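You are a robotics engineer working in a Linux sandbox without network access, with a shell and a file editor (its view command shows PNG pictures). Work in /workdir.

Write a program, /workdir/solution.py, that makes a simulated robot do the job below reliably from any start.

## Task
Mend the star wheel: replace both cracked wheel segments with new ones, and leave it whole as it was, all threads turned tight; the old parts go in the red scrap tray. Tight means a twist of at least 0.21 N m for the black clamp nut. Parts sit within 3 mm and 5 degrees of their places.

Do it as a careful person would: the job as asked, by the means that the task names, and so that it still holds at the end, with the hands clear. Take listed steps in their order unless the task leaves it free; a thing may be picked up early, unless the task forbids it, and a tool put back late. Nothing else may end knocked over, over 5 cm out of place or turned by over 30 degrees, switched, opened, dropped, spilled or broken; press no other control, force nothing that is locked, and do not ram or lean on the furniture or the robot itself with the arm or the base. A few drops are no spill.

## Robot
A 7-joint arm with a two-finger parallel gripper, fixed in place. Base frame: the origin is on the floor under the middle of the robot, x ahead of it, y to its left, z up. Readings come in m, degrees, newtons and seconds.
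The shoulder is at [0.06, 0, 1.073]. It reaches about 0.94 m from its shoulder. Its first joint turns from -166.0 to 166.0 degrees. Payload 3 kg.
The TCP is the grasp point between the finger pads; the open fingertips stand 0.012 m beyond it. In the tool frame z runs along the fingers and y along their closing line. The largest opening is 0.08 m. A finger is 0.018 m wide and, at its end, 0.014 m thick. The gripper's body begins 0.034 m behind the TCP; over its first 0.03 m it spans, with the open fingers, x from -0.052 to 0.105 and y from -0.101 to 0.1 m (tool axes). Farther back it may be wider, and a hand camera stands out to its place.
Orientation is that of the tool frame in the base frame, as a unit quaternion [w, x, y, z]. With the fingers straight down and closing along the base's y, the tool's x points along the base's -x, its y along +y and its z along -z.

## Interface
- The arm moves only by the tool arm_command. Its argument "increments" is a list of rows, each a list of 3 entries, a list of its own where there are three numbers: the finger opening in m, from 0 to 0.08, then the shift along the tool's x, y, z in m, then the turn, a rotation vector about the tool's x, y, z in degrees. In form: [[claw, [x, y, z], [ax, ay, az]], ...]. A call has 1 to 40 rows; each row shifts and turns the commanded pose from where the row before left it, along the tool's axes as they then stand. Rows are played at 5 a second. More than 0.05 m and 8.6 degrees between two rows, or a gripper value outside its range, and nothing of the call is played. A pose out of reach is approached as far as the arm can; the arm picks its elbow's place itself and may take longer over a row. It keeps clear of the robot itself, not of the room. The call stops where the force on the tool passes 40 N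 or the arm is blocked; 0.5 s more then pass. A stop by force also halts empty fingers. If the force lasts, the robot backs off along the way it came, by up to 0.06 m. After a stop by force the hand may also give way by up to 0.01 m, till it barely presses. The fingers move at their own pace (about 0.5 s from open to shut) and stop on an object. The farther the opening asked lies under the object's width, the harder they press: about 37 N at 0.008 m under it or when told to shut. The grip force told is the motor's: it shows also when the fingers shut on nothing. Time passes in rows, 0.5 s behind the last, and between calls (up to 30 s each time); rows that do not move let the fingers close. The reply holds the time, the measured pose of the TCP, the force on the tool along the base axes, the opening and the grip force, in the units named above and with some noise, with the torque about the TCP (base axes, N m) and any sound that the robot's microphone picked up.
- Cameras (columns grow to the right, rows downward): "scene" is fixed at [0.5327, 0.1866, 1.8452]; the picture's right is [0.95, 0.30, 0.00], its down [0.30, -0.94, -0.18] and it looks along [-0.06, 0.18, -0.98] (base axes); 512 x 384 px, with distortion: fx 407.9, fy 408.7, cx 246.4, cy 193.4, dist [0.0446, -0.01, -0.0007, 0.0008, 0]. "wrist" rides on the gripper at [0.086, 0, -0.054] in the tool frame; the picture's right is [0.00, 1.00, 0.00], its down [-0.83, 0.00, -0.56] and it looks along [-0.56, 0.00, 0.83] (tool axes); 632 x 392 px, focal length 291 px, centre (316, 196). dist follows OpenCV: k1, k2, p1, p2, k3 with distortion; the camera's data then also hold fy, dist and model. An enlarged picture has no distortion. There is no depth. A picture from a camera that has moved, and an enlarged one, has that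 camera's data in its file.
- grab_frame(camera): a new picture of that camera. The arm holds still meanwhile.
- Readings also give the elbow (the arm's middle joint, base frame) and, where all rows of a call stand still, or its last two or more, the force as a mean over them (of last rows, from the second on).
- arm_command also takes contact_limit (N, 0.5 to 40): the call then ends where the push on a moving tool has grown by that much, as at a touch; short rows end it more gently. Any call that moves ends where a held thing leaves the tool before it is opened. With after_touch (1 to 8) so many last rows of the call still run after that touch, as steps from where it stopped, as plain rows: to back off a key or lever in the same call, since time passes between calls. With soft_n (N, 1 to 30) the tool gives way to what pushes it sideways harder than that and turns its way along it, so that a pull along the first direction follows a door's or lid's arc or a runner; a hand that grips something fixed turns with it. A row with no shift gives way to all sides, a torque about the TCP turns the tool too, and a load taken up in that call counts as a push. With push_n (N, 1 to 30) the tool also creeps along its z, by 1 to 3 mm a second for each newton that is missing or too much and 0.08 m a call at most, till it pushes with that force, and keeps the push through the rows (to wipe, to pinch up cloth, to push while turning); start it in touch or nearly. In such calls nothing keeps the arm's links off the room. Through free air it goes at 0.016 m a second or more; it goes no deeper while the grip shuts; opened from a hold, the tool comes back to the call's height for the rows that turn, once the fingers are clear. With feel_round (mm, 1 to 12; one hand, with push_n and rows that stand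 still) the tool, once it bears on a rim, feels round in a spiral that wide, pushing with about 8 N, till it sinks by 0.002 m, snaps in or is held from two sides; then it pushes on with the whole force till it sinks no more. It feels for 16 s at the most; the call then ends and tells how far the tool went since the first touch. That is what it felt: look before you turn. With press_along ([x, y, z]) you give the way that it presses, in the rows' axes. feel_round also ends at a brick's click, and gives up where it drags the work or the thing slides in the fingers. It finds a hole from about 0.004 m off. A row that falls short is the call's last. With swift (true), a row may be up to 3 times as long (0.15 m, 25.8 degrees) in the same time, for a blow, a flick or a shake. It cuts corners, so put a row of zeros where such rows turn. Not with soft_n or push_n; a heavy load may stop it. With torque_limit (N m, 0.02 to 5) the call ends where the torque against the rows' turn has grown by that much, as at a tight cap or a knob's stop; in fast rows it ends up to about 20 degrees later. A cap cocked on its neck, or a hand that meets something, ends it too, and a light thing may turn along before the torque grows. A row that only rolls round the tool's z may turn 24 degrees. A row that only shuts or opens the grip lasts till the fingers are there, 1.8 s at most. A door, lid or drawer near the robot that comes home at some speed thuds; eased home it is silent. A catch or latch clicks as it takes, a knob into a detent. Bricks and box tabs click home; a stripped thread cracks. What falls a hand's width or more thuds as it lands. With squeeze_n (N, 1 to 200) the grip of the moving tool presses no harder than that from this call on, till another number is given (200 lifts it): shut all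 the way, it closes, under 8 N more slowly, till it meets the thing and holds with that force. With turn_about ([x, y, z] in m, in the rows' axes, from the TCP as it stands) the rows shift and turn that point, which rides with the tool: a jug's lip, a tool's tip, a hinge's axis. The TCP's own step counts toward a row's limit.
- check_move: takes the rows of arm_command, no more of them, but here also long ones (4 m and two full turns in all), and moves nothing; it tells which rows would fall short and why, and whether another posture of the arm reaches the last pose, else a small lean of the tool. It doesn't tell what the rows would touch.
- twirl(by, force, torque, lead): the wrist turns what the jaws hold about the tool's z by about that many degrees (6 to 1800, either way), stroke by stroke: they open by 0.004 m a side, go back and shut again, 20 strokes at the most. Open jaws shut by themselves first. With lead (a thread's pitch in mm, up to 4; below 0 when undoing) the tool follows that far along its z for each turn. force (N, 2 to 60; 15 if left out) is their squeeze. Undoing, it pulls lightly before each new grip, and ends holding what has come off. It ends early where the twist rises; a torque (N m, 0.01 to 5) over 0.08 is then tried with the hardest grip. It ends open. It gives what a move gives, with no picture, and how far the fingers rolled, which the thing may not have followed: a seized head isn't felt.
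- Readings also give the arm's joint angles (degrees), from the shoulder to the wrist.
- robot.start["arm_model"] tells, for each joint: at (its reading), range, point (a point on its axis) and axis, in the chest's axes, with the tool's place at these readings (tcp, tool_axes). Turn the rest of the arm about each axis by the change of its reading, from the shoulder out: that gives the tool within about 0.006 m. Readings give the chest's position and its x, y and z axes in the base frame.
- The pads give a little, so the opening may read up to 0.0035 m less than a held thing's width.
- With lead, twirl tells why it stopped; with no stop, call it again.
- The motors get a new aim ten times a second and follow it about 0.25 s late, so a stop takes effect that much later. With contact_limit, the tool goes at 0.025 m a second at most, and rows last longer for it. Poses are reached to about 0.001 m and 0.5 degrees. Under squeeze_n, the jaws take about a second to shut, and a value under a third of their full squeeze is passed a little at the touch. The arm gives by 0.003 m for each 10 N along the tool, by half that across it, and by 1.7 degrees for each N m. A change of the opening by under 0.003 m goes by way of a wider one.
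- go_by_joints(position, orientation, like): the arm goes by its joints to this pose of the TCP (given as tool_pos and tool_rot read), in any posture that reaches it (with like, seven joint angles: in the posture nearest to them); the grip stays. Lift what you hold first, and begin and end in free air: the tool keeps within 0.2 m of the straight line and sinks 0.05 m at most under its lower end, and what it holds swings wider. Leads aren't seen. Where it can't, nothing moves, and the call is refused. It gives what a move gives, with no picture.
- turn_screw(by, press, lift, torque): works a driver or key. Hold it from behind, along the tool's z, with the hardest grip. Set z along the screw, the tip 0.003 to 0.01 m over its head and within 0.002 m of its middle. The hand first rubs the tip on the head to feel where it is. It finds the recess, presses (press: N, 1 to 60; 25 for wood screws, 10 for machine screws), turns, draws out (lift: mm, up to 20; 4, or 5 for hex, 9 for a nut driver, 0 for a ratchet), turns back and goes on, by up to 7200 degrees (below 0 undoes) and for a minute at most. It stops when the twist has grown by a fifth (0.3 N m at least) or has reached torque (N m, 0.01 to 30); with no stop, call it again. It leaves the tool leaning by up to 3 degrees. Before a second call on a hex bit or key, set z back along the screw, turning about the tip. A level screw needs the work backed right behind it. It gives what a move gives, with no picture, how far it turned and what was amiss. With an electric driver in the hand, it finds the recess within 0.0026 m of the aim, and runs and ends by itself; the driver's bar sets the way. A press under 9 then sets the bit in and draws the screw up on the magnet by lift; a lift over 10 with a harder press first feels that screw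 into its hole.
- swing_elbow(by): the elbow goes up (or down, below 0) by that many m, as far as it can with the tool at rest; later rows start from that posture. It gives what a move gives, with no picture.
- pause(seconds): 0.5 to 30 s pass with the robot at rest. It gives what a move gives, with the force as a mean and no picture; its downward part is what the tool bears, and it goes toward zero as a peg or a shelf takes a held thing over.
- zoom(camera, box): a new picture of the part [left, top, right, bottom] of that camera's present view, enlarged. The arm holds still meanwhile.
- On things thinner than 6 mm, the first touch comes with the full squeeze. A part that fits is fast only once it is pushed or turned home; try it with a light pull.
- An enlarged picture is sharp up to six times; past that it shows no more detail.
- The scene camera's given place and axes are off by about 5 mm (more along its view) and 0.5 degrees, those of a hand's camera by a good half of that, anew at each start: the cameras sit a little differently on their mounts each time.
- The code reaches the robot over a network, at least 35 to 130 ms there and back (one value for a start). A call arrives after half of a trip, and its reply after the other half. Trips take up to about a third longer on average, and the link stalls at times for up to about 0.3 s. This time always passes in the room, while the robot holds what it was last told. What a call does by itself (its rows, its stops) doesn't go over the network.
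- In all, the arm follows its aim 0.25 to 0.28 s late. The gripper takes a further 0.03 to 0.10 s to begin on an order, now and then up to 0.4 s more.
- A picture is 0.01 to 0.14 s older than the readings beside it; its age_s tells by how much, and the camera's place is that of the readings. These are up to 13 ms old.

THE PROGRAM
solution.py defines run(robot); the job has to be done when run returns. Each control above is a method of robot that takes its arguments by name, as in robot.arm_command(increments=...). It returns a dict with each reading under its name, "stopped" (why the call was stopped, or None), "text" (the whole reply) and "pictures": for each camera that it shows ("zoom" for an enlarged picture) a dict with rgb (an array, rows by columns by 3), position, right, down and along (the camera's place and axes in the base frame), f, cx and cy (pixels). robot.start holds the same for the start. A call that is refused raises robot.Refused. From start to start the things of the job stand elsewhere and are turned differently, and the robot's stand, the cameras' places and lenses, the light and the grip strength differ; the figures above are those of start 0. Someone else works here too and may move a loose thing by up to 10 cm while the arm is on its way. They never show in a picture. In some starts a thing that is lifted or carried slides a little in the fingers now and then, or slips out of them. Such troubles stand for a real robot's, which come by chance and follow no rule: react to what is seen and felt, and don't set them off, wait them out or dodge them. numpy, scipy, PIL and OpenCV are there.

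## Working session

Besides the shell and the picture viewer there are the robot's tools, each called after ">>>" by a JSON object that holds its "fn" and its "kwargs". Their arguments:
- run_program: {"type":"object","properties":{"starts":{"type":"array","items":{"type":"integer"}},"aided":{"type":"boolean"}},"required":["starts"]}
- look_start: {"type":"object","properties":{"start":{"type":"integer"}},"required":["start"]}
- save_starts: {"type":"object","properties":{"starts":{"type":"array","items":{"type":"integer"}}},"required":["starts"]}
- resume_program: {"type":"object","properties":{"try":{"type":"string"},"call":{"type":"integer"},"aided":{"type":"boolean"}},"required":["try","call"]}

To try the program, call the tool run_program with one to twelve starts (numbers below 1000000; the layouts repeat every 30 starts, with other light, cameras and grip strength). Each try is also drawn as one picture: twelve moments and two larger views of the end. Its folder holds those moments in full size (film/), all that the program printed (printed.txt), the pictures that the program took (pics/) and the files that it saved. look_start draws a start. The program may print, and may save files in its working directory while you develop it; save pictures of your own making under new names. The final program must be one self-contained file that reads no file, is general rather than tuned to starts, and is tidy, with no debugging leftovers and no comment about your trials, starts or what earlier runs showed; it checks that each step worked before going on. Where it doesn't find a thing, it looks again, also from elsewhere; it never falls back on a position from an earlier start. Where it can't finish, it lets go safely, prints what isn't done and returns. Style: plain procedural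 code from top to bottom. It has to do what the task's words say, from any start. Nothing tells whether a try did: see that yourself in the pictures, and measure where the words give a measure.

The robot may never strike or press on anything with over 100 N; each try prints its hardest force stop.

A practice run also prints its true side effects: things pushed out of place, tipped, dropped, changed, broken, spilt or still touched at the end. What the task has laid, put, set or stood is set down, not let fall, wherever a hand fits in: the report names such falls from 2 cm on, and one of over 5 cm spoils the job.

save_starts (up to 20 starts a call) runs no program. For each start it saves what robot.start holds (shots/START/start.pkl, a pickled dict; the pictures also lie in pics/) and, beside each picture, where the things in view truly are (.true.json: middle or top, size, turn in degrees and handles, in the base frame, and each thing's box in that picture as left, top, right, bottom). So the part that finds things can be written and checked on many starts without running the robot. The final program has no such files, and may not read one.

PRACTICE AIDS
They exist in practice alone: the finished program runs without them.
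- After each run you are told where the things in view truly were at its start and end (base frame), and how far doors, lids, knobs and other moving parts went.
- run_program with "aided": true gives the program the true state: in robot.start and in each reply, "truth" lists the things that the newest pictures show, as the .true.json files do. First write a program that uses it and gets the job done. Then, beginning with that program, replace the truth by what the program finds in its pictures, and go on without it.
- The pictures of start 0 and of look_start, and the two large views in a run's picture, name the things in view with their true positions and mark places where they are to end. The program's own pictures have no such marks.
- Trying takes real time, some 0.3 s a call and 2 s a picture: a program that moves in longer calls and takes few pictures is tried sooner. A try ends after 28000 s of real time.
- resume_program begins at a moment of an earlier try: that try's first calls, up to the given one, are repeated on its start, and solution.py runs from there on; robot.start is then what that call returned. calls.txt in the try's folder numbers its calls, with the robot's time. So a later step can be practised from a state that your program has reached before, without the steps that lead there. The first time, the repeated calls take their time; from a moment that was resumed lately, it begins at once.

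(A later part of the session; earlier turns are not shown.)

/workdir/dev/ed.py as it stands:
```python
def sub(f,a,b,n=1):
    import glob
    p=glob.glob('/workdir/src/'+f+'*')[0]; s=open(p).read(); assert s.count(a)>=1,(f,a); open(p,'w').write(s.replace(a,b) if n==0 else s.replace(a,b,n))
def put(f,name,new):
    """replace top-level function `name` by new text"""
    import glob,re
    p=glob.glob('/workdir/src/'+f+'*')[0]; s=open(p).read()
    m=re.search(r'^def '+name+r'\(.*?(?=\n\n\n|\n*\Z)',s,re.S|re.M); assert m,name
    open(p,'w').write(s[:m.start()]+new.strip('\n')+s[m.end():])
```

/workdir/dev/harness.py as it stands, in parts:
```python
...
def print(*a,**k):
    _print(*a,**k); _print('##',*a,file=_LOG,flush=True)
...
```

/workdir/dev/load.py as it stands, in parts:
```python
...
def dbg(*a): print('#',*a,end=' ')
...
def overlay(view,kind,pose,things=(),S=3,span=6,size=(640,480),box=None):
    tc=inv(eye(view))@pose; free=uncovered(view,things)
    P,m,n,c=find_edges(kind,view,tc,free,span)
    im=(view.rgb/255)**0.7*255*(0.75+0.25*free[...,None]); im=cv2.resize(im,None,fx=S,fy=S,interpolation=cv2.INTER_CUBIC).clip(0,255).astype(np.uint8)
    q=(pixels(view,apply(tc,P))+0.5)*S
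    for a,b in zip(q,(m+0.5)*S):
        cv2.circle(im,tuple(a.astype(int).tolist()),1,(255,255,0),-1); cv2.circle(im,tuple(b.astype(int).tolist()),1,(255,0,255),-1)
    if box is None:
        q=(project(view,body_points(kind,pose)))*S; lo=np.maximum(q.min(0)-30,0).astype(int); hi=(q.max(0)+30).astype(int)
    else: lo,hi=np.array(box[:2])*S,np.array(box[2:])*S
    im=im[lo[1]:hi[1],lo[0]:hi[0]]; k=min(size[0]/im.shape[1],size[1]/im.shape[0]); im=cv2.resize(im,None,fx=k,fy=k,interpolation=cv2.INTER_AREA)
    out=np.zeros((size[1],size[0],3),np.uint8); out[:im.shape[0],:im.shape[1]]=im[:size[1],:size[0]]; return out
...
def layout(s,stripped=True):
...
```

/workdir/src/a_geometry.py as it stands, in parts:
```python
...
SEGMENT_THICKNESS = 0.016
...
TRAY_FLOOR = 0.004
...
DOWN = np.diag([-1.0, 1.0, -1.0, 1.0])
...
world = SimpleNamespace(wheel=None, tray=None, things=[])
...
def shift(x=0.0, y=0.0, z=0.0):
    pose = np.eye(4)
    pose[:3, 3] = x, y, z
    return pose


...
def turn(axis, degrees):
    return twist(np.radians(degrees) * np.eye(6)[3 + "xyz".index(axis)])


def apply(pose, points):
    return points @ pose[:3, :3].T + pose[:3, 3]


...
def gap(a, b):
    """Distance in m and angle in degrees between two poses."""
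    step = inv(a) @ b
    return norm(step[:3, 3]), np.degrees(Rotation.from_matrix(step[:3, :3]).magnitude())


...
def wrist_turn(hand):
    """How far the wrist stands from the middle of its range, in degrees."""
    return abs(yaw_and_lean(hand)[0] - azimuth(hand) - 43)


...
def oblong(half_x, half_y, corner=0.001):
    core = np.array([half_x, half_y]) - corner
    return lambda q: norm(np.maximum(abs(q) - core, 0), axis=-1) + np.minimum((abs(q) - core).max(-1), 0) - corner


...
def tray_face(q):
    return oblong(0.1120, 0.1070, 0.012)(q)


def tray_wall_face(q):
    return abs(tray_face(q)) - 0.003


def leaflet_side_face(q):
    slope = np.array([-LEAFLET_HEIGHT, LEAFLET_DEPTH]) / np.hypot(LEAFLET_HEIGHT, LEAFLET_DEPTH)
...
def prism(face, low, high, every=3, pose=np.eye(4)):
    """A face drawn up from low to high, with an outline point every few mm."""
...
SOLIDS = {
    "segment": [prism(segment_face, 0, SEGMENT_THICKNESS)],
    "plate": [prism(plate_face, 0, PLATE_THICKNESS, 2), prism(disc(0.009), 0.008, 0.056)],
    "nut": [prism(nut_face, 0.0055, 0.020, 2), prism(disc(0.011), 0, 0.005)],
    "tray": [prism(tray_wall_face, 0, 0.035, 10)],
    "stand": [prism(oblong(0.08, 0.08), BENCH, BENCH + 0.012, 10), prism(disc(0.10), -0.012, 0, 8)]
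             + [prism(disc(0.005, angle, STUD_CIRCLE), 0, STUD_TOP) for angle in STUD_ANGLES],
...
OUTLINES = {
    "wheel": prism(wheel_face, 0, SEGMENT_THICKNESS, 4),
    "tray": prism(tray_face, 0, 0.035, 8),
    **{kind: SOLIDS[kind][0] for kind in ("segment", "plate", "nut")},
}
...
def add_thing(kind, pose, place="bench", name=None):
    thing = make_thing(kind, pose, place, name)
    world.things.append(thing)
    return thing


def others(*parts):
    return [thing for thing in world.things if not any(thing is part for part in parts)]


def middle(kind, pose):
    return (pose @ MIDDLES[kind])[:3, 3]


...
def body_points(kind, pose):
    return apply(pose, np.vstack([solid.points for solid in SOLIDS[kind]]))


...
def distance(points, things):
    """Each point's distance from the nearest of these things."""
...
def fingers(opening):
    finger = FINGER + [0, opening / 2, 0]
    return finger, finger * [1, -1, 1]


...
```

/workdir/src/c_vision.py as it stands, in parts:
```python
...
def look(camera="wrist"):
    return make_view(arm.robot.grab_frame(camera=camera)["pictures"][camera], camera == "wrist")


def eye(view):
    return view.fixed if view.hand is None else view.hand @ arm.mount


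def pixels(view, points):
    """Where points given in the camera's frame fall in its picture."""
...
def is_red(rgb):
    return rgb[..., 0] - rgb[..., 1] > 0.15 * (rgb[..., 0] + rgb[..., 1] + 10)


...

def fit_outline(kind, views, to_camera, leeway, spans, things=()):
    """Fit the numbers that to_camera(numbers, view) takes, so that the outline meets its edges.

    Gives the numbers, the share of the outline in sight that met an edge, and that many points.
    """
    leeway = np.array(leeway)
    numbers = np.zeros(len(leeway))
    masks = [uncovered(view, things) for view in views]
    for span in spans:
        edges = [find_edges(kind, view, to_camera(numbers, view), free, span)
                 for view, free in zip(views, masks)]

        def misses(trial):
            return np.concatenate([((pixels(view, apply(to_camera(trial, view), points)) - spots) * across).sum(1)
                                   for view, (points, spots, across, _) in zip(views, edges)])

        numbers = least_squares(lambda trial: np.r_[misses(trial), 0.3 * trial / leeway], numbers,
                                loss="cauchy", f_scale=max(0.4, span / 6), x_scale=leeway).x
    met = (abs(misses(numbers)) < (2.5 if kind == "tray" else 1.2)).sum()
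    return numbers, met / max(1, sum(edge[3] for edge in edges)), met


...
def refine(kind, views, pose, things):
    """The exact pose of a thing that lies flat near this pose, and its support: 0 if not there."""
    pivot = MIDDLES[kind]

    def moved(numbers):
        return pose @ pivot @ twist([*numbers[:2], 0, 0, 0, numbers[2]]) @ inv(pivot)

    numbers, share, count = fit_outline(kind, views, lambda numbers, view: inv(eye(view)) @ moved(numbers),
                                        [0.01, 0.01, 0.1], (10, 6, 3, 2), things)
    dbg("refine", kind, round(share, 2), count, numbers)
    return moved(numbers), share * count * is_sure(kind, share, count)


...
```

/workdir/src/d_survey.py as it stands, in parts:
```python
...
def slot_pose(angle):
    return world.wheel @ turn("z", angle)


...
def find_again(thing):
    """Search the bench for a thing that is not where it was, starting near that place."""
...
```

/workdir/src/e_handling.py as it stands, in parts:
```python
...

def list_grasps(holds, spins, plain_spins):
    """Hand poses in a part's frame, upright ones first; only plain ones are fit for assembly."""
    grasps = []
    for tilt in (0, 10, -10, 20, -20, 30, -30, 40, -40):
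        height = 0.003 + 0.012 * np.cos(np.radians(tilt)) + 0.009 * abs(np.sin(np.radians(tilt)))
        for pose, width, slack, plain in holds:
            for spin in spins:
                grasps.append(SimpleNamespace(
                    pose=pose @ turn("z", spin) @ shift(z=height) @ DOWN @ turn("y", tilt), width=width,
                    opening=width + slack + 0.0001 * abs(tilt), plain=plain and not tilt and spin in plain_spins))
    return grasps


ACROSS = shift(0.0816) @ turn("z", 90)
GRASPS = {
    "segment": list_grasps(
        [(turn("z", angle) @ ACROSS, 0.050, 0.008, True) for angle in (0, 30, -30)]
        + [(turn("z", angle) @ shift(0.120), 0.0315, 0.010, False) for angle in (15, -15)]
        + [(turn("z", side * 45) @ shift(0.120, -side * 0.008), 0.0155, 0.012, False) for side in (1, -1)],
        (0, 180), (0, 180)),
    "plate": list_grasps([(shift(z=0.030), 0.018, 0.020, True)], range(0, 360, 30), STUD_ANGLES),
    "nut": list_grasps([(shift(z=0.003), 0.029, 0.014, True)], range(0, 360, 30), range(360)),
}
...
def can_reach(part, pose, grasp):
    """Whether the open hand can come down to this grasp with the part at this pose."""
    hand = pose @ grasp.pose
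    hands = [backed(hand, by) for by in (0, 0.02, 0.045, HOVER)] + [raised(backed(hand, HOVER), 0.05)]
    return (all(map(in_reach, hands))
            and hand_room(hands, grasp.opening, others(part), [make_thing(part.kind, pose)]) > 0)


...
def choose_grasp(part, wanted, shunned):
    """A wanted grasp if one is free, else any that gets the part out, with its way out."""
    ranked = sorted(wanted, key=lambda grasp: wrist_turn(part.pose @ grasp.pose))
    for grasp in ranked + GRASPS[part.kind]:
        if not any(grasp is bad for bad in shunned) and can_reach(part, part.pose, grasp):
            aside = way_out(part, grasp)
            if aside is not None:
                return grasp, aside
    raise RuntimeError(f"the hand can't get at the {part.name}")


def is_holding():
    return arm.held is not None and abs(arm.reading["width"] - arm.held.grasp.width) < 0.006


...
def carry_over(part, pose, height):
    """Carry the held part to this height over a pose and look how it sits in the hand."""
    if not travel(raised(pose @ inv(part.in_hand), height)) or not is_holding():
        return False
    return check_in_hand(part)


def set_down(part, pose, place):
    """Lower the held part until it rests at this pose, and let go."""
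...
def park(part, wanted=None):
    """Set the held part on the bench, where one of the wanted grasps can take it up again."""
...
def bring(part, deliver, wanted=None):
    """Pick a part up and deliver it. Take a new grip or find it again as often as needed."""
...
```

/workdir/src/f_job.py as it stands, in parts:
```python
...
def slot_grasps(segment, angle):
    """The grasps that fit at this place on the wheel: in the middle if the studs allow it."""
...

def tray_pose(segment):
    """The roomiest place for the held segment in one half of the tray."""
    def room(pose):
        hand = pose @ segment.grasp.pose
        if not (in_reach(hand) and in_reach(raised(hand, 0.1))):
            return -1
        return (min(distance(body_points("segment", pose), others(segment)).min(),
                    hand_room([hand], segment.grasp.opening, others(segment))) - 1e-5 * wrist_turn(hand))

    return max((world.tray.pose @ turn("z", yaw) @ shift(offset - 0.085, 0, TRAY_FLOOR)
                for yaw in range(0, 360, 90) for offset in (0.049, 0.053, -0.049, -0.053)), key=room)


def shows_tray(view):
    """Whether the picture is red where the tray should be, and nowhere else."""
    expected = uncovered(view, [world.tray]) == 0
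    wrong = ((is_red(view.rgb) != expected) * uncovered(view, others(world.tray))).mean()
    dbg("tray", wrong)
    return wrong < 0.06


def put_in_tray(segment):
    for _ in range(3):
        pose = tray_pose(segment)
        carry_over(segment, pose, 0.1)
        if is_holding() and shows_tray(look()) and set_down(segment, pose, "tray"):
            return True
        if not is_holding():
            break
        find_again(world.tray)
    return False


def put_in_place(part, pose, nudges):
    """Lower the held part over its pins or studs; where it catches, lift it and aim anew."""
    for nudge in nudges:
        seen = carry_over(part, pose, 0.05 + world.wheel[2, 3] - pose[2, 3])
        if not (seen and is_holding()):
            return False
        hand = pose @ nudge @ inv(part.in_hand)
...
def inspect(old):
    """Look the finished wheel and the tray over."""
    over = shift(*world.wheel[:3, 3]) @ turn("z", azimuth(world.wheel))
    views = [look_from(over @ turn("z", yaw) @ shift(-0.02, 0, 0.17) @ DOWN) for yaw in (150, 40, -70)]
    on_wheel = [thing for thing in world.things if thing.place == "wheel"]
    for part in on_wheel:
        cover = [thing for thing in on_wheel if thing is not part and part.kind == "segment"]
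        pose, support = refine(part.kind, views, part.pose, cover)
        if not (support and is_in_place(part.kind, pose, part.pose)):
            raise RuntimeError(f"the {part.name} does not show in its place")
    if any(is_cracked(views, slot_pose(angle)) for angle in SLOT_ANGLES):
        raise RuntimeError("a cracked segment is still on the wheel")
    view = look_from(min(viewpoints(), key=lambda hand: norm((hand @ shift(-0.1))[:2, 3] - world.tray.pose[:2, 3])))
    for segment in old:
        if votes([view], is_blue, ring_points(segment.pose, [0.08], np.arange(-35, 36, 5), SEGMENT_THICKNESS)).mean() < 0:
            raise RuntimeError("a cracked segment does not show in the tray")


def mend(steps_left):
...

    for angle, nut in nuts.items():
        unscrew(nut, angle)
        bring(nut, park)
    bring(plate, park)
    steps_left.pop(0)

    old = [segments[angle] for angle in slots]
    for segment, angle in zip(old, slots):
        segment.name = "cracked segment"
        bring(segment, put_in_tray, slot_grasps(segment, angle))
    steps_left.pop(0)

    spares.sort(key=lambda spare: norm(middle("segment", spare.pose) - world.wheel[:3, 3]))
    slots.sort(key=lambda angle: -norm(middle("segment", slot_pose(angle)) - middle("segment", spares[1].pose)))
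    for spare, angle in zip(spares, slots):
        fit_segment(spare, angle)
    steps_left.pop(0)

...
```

```bash
cd /workdir && python3 - <<'E'
exec(open('/workdir/dev/ed.py').read())
sub('a_','''def tray_wall_face(q):
    return abs(tray_face(q)) - 0.003


''','')
sub('a_','''    "tray": [prism(tray_wall_face, 0, 0.035, 10)],
''','''    "tray": [prism(oblong(0.003, half), 0, 0.035, 10, turn("z", angle) @ shift(away))
             for angle, away, half in ((0, 0.112, 0.11), (90, 0.107, 0.115), (180, 0.112, 0.11), (270, 0.107, 0.115))],
''')
put('c_','uncovered','''
def hull_mask(view, bodies):
    """0 for the pixels in or right beside the hulls of these sets of points, else 1."""
    free = np.ones(view.rgb.shape[:2], np.float32)
    for body in bodies:
        local = apply(inv(eye(view)), body)
        local = local[local[:, 2] > 0.01]
        if len(local) > 2:
            cv2.fillConvexPoly(free, cv2.convexHull(pixels(view, local).round().astype(np.int32)), 0)
    return cv2.erode(free, np.ones((7, 7)))


def uncovered(view, things, level=0.0):
    """1 for the pixels covered neither by the fingers nor by what of these things tops the level."""
    bodies = [apply(thing.pose, solid.points) for thing in things for solid in SOLIDS[thing.kind]]
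    bodies = [body for body in bodies if body[:, 2].max() > level + 0.002]
    if view.hand is not None:
        bodies += [apply(view.hand, finger) for finger in fingers(view.opening)]
    return hull_mask(view, bodies)
''')
sub('c_','def fit_outline(kind, views, to_camera, leeway, spans, things=()):','def fit_outline(kind, views, to_camera, leeway, spans, things=(), level=0.0):')
sub('c_','masks = [uncovered(view, things) for view in views]','masks = [uncovered(view, things, level) for view in views]')
sub('c_','(10, 6, 3, 2), things)','(10, 6, 3, 2), things, middle(kind, pose)[2])')
put('e_','list_grasps','''
def list_grasps(holds, spins, plain_spins):
    """Hand poses in a part's frame, the best first; only plain ones are fit for assembly."""
    grasps = []
    for tilt in (0, 10, -10, 20, -20, 30, -30, 40, -40):
        height = 0.003 + 0.012 * np.cos(np.radians(tilt)) + 0.009 * abs(np.sin(np.radians(tilt)))
        for pose, width, slack, rank in holds:
            for spin in spins:
                grasps.append(SimpleNamespace(
                    pose=pose @ turn("z", spin) @ shift(z=height) @ DOWN @ turn("y", tilt), width=width,
                    opening=width + slack + 0.0001 * abs(tilt), rank=rank + abs(tilt) / 5,
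                    plain=rank < 2 and not tilt and spin in plain_spins))
    return sorted(grasps, key=lambda grasp: grasp.rank)
''')
sub('e_','0.050, 0.008, True)','0.050, 0.008, abs(angle) / 30)')
sub('e_','0.0315, 0.010, False)','0.0315, 0.010, 4)')
sub('e_','0.0155, 0.012, False)','0.0155, 0.012, 5)')
sub('e_','0.018, 0.020, True)','0.018, 0.020, 0)')
sub('e_','0.029, 0.014, True)','0.029, 0.014, 0)')
sub('e_','key=lambda grasp: wrist_turn(part.pose @ grasp.pose))','key=lambda grasp: (grasp.rank, wrist_turn(part.pose @ grasp.pose)))')
put('f_','tray_pose','''
def tray_poses(segment, grasp):
    """The free halves of the tray where this grasp can lay the segment; failing that, on top."""
    for level in (TRAY_FLOOR, TRAY_FLOOR + SEGMENT_THICKNESS):
        halves = [world.tray.pose @ turn("z", side) @ shift(-0.035, 0, level) for side in (90, -90)]
        free = [pose for pose in halves if distance(body_points("segment", pose), others(segment)).min() > -0.001]
        if free:
            return sorted((pose for pose in free if can_reach(segment, pose, grasp)),
                          key=lambda pose: gap(segment.pose, pose)[1])
    return []
''')
put('f_','shows_tray','''
def shows_tray(view):
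    """Whether the picture is red where the tray should be, and nowhere else."""
    expected = hull_mask(view, [apply(world.tray.pose, OUTLINES["tray"].points)]) == 0
    wrong = ((is_red(view.rgb) != expected) * uncovered(view, others(world.tray))).mean()
    dbg("tray", wrong)
    return wrong < 0.04
''')
put('f_','put_in_tray','''
def put_in_tray(segment):
    for pose in tray_poses(segment, segment.grasp):
        carry_over(segment, pose, 0.08)
        if is_holding() and not shows_tray(look()):
            if park(segment):
                find_again(world.tray)
            return False
        if is_holding() and set_down(segment, pose, "tray"):
            return True
        if not is_holding():
            break
    return False


def scrap(segment):
    bring(segment, put_in_tray, [grasp for grasp in GRASPS["segment"] if grasp.rank < 6 and tray_poses(segment, grasp)])
''')
sub('f_','bring(segment, put_in_tray, slot_grasps(segment, angle))','scrap(segment)')
sub('f_','''    for segment, angle in zip(old, slots):
''','''    for segment in old:
''')
E
cat > dev/t9.py <<'E'
exec(open('/workdir/dev/load.py').read())
for s in range(30):
    sp=layout(s); old=[add_thing('segment',slot_pose(a),'wheel') for a in (90,180)]; out=[]
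    for seg in old:
        wanted=[grasp for grasp in GRASPS["segment"] if grasp.rank < 6 and tray_poses(seg, grasp)]
        g,_=choose_grasp(seg,wanted,[]); P=tray_poses(seg,g)
        out.append((g.rank,g.width,len(wanted),(inv(world.tray.pose)@P[0]@shift(0.085))[1:3,3].round(3).tolist() if P else None))
        if P: seg.pose=P[0]; seg.place='tray'
    if out[0][0] or out[1][0]>1 or None in (out[0][3],out[1][3]): print(s,out)
E
python3 dev/t9.py
```

```text
(no output)
```

```bash
cd /workdir && wc -l src/*.py && cat src/a_geometry.py src/b_motion.py
```

```text
  259 src/a_geometry.py
  108 src/b_motion.py
  250 src/c_vision.py
  196 src/d_survey.py
  215 src/e_handling.py
  282 src/f_job.py
 1310 total
"""Mend the star wheel: swap its cracked segments for new ones and clamp it up again.

Poses are 4 x 4 matrices in the base frame. A part's own frame lies in its underside
with z up; a segment's lies on the wheel's axis, with x toward the segment's middle.
"""

from types import SimpleNamespace

import cv2
import numpy as np
from numpy.linalg import inv, norm
from scipy.ndimage import map_coordinates
from scipy.optimize import least_squares
from scipy.spatial.transform import Rotation

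# The wheel's make, in m. Heights count from the carrier that the segments lie on.
BENCH = -0.062
BENCH_EDGE = -0.22
SEGMENT_THICKNESS = 0.016
PLATE_THICKNESS = 0.008
STUD_CIRCLE = 0.044
STUD_TOP = 0.033
STUD_ANGLES = (0, 120, 240)
SLOT_ANGLES = (0, 90, 180, 270)
THREAD_PITCH = 0.00125
TRAY_FLOOR = 0.004
LEAFLET_WIDTH, LEAFLET_DEPTH, LEAFLET_HEIGHT = 0.42, 0.193, 0.265

TIGHT = 0.34        # N m, well above the 0.21 that counts as tight
STROKE = 48         # degrees either way before a finger meets the plate's knob
SHOULDER = np.array([0.06, 0.0, 1.073])
DOWN = np.diag([-1.0, 1.0, -1.0, 1.0])

arm = SimpleNamespace(robot=None, reading=None, aim=None, claw=None, mount=None, held=None)
world = SimpleNamespace(wheel=None, tray=None, things=[])


# ---------------------------------------------------------------- poses

def shift(x=0.0, y=0.0, z=0.0):
    pose = np.eye(4)
    pose[:3, 3] = x, y, z
    return pose


def twist(six):
    """The pose of a shift (m) and a rotation vector (radians)."""
    pose = shift(*six[:3])
    pose[:3, :3] = Rotation.from_rotvec(six[3:]).as_matrix()
    return pose


def turn(axis, degrees):
    return twist(np.radians(degrees) * np.eye(6)[3 + "xyz".index(axis)])


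def apply(pose, points):
    return points @ pose[:3, :3].T + pose[:3, 3]


def raised(pose, by):
    return shift(z=by) @ pose


def at_height(pose, height):
    return raised(pose, height - pose[2, 3])


def gap(a, b):
    """Distance in m and angle in degrees between two poses."""
    step = inv(a) @ b
    return norm(step[:3, 3]), np.degrees(Rotation.from_matrix(step[:3, :3]).magnitude())


def azimuth(pose):
    return np.degrees(np.arctan2(*(pose[:2, 3] - SHOULDER[:2])[::-1]))


def yaw_and_lean(hand):
    """The hand's yaw, unwrapped to the wrist's range, and its lean from straight down."""
    axes = hand[:3, :3] @ DOWN[:3, :3]
    yaw = np.degrees(np.arctan2(axes[1, 0] - axes[0, 1], axes[0, 0] + axes[1, 1]))
    lean = Rotation.from_matrix(turn("z", -yaw)[:3, :3] @ axes).as_rotvec()
    return azimuth(hand) + (yaw - azimuth(hand) + 135) % 360 - 135, lean


def wrist_turn(hand):
    """How far the wrist stands from the middle of its range, in degrees."""
    return abs(yaw_and_lean(hand)[0] - azimuth(hand) - 43)


# ---------------------------------------------------------------- shapes
# A face is a function that gives the signed distance from a flat outline.

def disc(radius, angle=0.0, away=0.0):
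    middle = (turn("z", angle) @ shift(away))[:2, 3]
    return lambda q: norm(q - middle, axis=-1) - radius


def oblong(half_x, half_y, corner=0.001):
    core = np.array([half_x, half_y]) - corner
    return lambda q: norm(np.maximum(abs(q) - core, 0), axis=-1) + np.minimum((abs(q) - core).max(-1), 0) - corner


def wheel_face(q):
    radius = norm(q, axis=-1)
    angle = (np.arctan2(q[..., 1], q[..., 0]) + np.pi / 12) % (np.pi / 6) - np.pi / 12
    pocket = 0.0185 - np.hypot(radius * np.cos(angle) - 0.124, radius * np.sin(angle))
    return np.maximum(radius - 0.130, pocket)


def segment_face(q):
    ends = (abs(q[..., 1]) - q[..., 0]) / np.sqrt(2) + 0.0004
    return np.max([wheel_face(q), 0.058 - norm(q, axis=-1), ends], axis=0)


def hole_face(q):
    return np.min([disc(0.00475, angle, STUD_CIRCLE)(q) for angle in STUD_ANGLES], axis=0)


def plate_face(q):
    return np.maximum(disc(0.080)(q), -hole_face(q))


def nut_face(q):
    return np.maximum(disc(0.0141)(q), -disc(0.0041)(q))


def tray_face(q):
    return oblong(0.1120, 0.1070, 0.012)(q)


def leaflet_side_face(q):
    slope = np.array([-LEAFLET_HEIGHT, LEAFLET_DEPTH]) / np.hypot(LEAFLET_HEIGHT, LEAFLET_DEPTH)
    return np.max([q @ slope, -q[..., 1], q[..., 0] - LEAFLET_DEPTH], axis=0) - 0.008


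def outward(face, points):
    slope = np.stack([face(points + step) - face(points - step) for step in 1e-5 * np.eye(2)], -1)
    return slope / np.maximum(norm(slope, axis=-1, keepdims=True), 1e-12)


def prism(face, low, high, every=3, pose=np.eye(4)):
    """A face drawn up from low to high, with an outline point every few mm."""
    ticks = np.arange(-0.3, 0.3, 0.001)
    filled = (face(np.stack(np.meshgrid(ticks, ticks), -1)) < 0).astype(np.uint8)
    contours = cv2.findContours(filled, cv2.RETR_LIST, cv2.CHAIN_APPROX_NONE)[0]
    outline = ticks[np.vstack([contour[::every, 0] for contour in contours])]
    for _ in range(3):
        outline = outline - face(outline)[:, None] * outward(face, outline)
    rims = np.vstack([np.c_[outline, np.full(len(outline), z)] for z in (low, high)])
    return SimpleNamespace(face=face, low=low, high=high, inward=inv(pose), outline=outline,
                           normals=outward(face, outline), points=apply(pose, rims))


SOLIDS = {
    "segment": [prism(segment_face, 0, SEGMENT_THICKNESS)],
    "plate": [prism(plate_face, 0, PLATE_THICKNESS, 2), prism(disc(0.009), 0.008, 0.056)],
    "nut": [prism(nut_face, 0.0055, 0.020, 2), prism(disc(0.011), 0, 0.005)],
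    "tray": [prism(oblong(0.003, half), 0, 0.035, 10, turn("z", angle) @ shift(away))
             for angle, away, half in ((0, 0.112, 0.11), (90, 0.107, 0.115), (180, 0.112, 0.11), (270, 0.107, 0.115))],
    "stand": [prism(oblong(0.08, 0.08), BENCH, BENCH + 0.012, 10), prism(disc(0.10), -0.012, 0, 8)]
             + [prism(disc(0.005, angle, STUD_CIRCLE), 0, STUD_TOP) for angle in STUD_ANGLES],
    "leaflet": [prism(leaflet_side_face, -LEAFLET_WIDTH / 2 - 0.008, LEAFLET_WIDTH / 2 + 0.008,
                      10, turn("x", 90))],
}
OUTLINES = {
    "wheel": prism(wheel_face, 0, SEGMENT_THICKNESS, 4),
    "tray": prism(tray_face, 0, 0.035, 8),
    **{kind: SOLIDS[kind][0] for kind in ("segment", "plate", "nut")},
}
MIDDLES = {"segment": shift(0.088), "plate": shift(), "nut": shift(), "tray": shift()}


def make_thing(kind, pose, place="bench", name=None):
    return SimpleNamespace(kind=kind, pose=pose, place=place, name=name or kind, in_hand=None, grasp=None)


def add_thing(kind, pose, place="bench", name=None):
    thing = make_thing(kind, pose, place, name)
    world.things.append(thing)
    return thing


def others(*parts):
    return [thing for thing in world.things if not any(thing is part for part in parts)]


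def middle(kind, pose):
    return (pose @ MIDDLES[kind])[:3, 3]


def bench_height():
    return world.wheel[2, 3] + BENCH


def body_points(kind, pose):
    return apply(pose, np.vstack([solid.points for solid in SOLIDS[kind]]))


def solid_distance(solid, points):
    points = apply(solid.inward, points)
    across = solid.face(points[..., :2])
    along = np.maximum(solid.low - points[..., 2], points[..., 2] - solid.high)
    return (np.hypot(np.maximum(across, 0), np.maximum(along, 0))
            + np.minimum(np.maximum(across, along), 0))


def distance(points, things):
    """Each point's distance from the nearest of these things."""
    nearest = np.ones(points.shape[:-1])
    for thing in things:
        local = apply(inv(thing.pose), points)
        for solid in SOLIDS[thing.kind]:
            nearest = np.minimum(nearest, solid_distance(solid, local))
    return nearest


def block(xs, ys, zs, spacing):
    """Points over the surface of a box."""
    ticks = [np.linspace(*ends, 2 + int(abs(ends[1] - ends[0]) / spacing)) for ends in (xs, ys, zs)]
    solid = np.stack(np.meshgrid(*ticks, indexing="ij"), -1)
    skin = np.ones(solid.shape[:3], bool)
    skin[1:-1, 1:-1, 1:-1] = False
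    return solid[skin]


FINGER = block((-0.009, 0.009), (0, 0.014), (-0.036, 0.012), 0.008)
FINGER[:, 1] *= np.interp(FINGER[:, 2], (-0.024, 0.012), (1.9, 1.0))
HAND_BODY = np.vstack([
    block((-0.020, 0.020), (-0.101, 0.101), (-0.050, -0.034), 0.012),
    block((-0.032, 0.032), (-0.101, 0.101), (-0.115, -0.060), 0.020),
    block((-0.052, -0.025), (-0.018, 0.018), (-0.083, -0.045), 0.015),
    block((0.074, 0.110), (-0.014, 0.014), (-0.084, -0.048), 0.012),
    block((0.030, 0.085), (-0.010, 0.010), (-0.100, -0.070), 0.020),
    block((-0.050, 0.050), (-0.050, 0.050), (-0.300, -0.120), 0.040),
])


def fingers(opening):
    finger = FINGER + [0, opening / 2, 0]
    return finger, finger * [1, -1, 1]


def hand_room(hands, opening, things, gripped=()):
    """The room that the hand has to spare at these poses; below zero it is too close."""
    tips = np.array([apply(hand, np.vstack(fingers(opening))) for hand in hands])
    body = np.array([apply(hand, HAND_BODY) for hand in hands])
    return min(distance(tips, things).min() - 0.002, distance(body, [*things, *gripped]).min() - 0.006,
               body[..., 2].min() - bench_height() - 0.006)


def in_reach(hand):
    wrist = hand[:3, 3] - 0.207 * hand[:3, 2] - SHOULDER
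    along = wrist @ hand[:3, 2]
    stretch = np.hypot(along, norm(wrist - along * hand[:3, 2]) - 0.088)
    return stretch < 0.705 and norm(wrist[:2]) > 0.27 and wrist_turn(hand) < 143


# ---------------------------------------------------------------- moving

def tool():
    w, x, y, z = arm.reading["tool_rot"]
    return twist([*arm.reading["tool_pos"], *Rotation.from_quat([x, y, z, w]).as_rotvec()])


def line(start, end, step=0.04, swing=8.0):
    """Poses from start to end, at most step (m) and swing (degrees) apart."""
    (yaw0, lean0), (yaw1, lean1) = yaw_and_lean(start), yaw_and_lean(end)
    way = end[:3, 3] - start[:3, 3]
    angle = np.hypot(yaw1 - yaw0, np.degrees(norm(lean1 - lean0)))
    count = max(1, int(np.ceil(max(norm(way) / step, angle / swing) - 0.001)))
    return [shift(*start[:3, 3] + share * way) @ turn("z", yaw0 + share * (yaw1 - yaw0))
            @ twist([0, 0, 0, *lean0 + share * (lean1 - lean0)]) @ DOWN
            for share in np.arange(1, count + 1) / count]


def as_rows(steps):
    rows, last = [], arm.aim
    for claw, pose in steps:
        step, last = inv(last) @ pose, pose
        swing = Rotation.from_matrix(step[:3, :3]).as_rotvec(degrees=True)
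        rows.append([float(claw), step[:3, 3].round(7).tolist(), swing.round(5).tolist()])
    return rows


def play(steps, **options):
    """Run (opening, pose) steps. False if the arm stopped short.

    The fingers close gently, and press with all their force from the next call on.
    """
    for first in range(0, len(steps), 40):
        batch = steps[first:first + 40]
        squeeze = 25 if arm.claw or any(claw for claw, _ in batch) else 200
        arm.reading = arm.robot.arm_command(increments=as_rows(batch), squeeze_n=squeeze, **options)
        arm.claw, arm.aim = batch[-1]
        if arm.held:
            arm.held.pose = tool() @ arm.held.in_hand
        if arm.reading["stopped"] or "out of reach" in arm.reading["text"]:
            arm.aim = tool()
            return False
    return True


def move(goal, step=0.04, **options):
    return play([(arm.claw, pose) for pose in line(arm.aim, goal, step)], **options)


def grip(opening):
    play([(opening, arm.aim)])


def settle(goal):
    """Nudge the hand until it measures up to the goal."""
    for _ in range(6):
        error = tool()[:3, 3] - goal[:3, 3]
        if norm(error[:2]) < 0.0005 and abs(error[2]) < 0.001 and gap(tool(), goal)[1] < 0.35:
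            break
        arm.aim = tool()
        if not move(goal):
            return False
    arm.aim = goal
    return True


def load_points(kind, in_hand, hands):
    """The points of a held part at these poses of the hand."""
    points = body_points(kind, in_hand)[::2]
    return np.array([apply(hand, points) for hand in hands])


def is_open_air(hands):
    """Whether hand and load pass these poses well clear of all, and over any loose thing."""
    things = others(arm.held)
    points = np.array([apply(hand, np.vstack(fingers(arm.claw))) for hand in hands])
    if arm.held:
        points = np.hstack([points, load_points(arm.held.kind, arm.held.in_hand, hands)])
    return (points[..., 2].min() > bench_height() + 0.04 and distance(points, things).min() > 0.012
            and hand_room(hands, arm.claw, things) > 0.008)


def route(start, goal):
    """Up, across at the lowest clear height, and down; by way of the wheel if need be."""
    over_wheel = shift(*world.wheel[:3, 3]) @ turn("z", azimuth(world.wheel)) @ shift(-0.1) @ DOWN
    for corners in ([start, goal], [start, over_wheel, goal]):
        for rise in np.arange(0, 0.3, 0.015):
            height = min(start[2, 3], goal[2, 3]) + rise
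            stops = [at_height(corner, max(height, corner[2, 3])) for corner in corners]
            across = [pose for a, b in zip(stops, stops[1:]) for pose in line(a, b, 0.02)]
            if all(map(in_reach, across)) and is_open_air([stops[0]] + across):
                return [start] + stops + [goal]
    return None


def travel(goal):
    """Go to the goal through free air. False if the arm stopped short."""
    stops = route(arm.aim, goal)
    if stops is None:
        raise RuntimeError("there is no clear way for the arm")
    pace = (0.015, 6.0) if arm.held else (0.04, 8.0)
    steps = []
    for start, end in zip(stops, stops[1:]):
        if end is goal or not np.allclose(start, end):
            steps += [(arm.claw, pose) for pose in line(start, end, *pace) + [end]]
    return play(steps)
```

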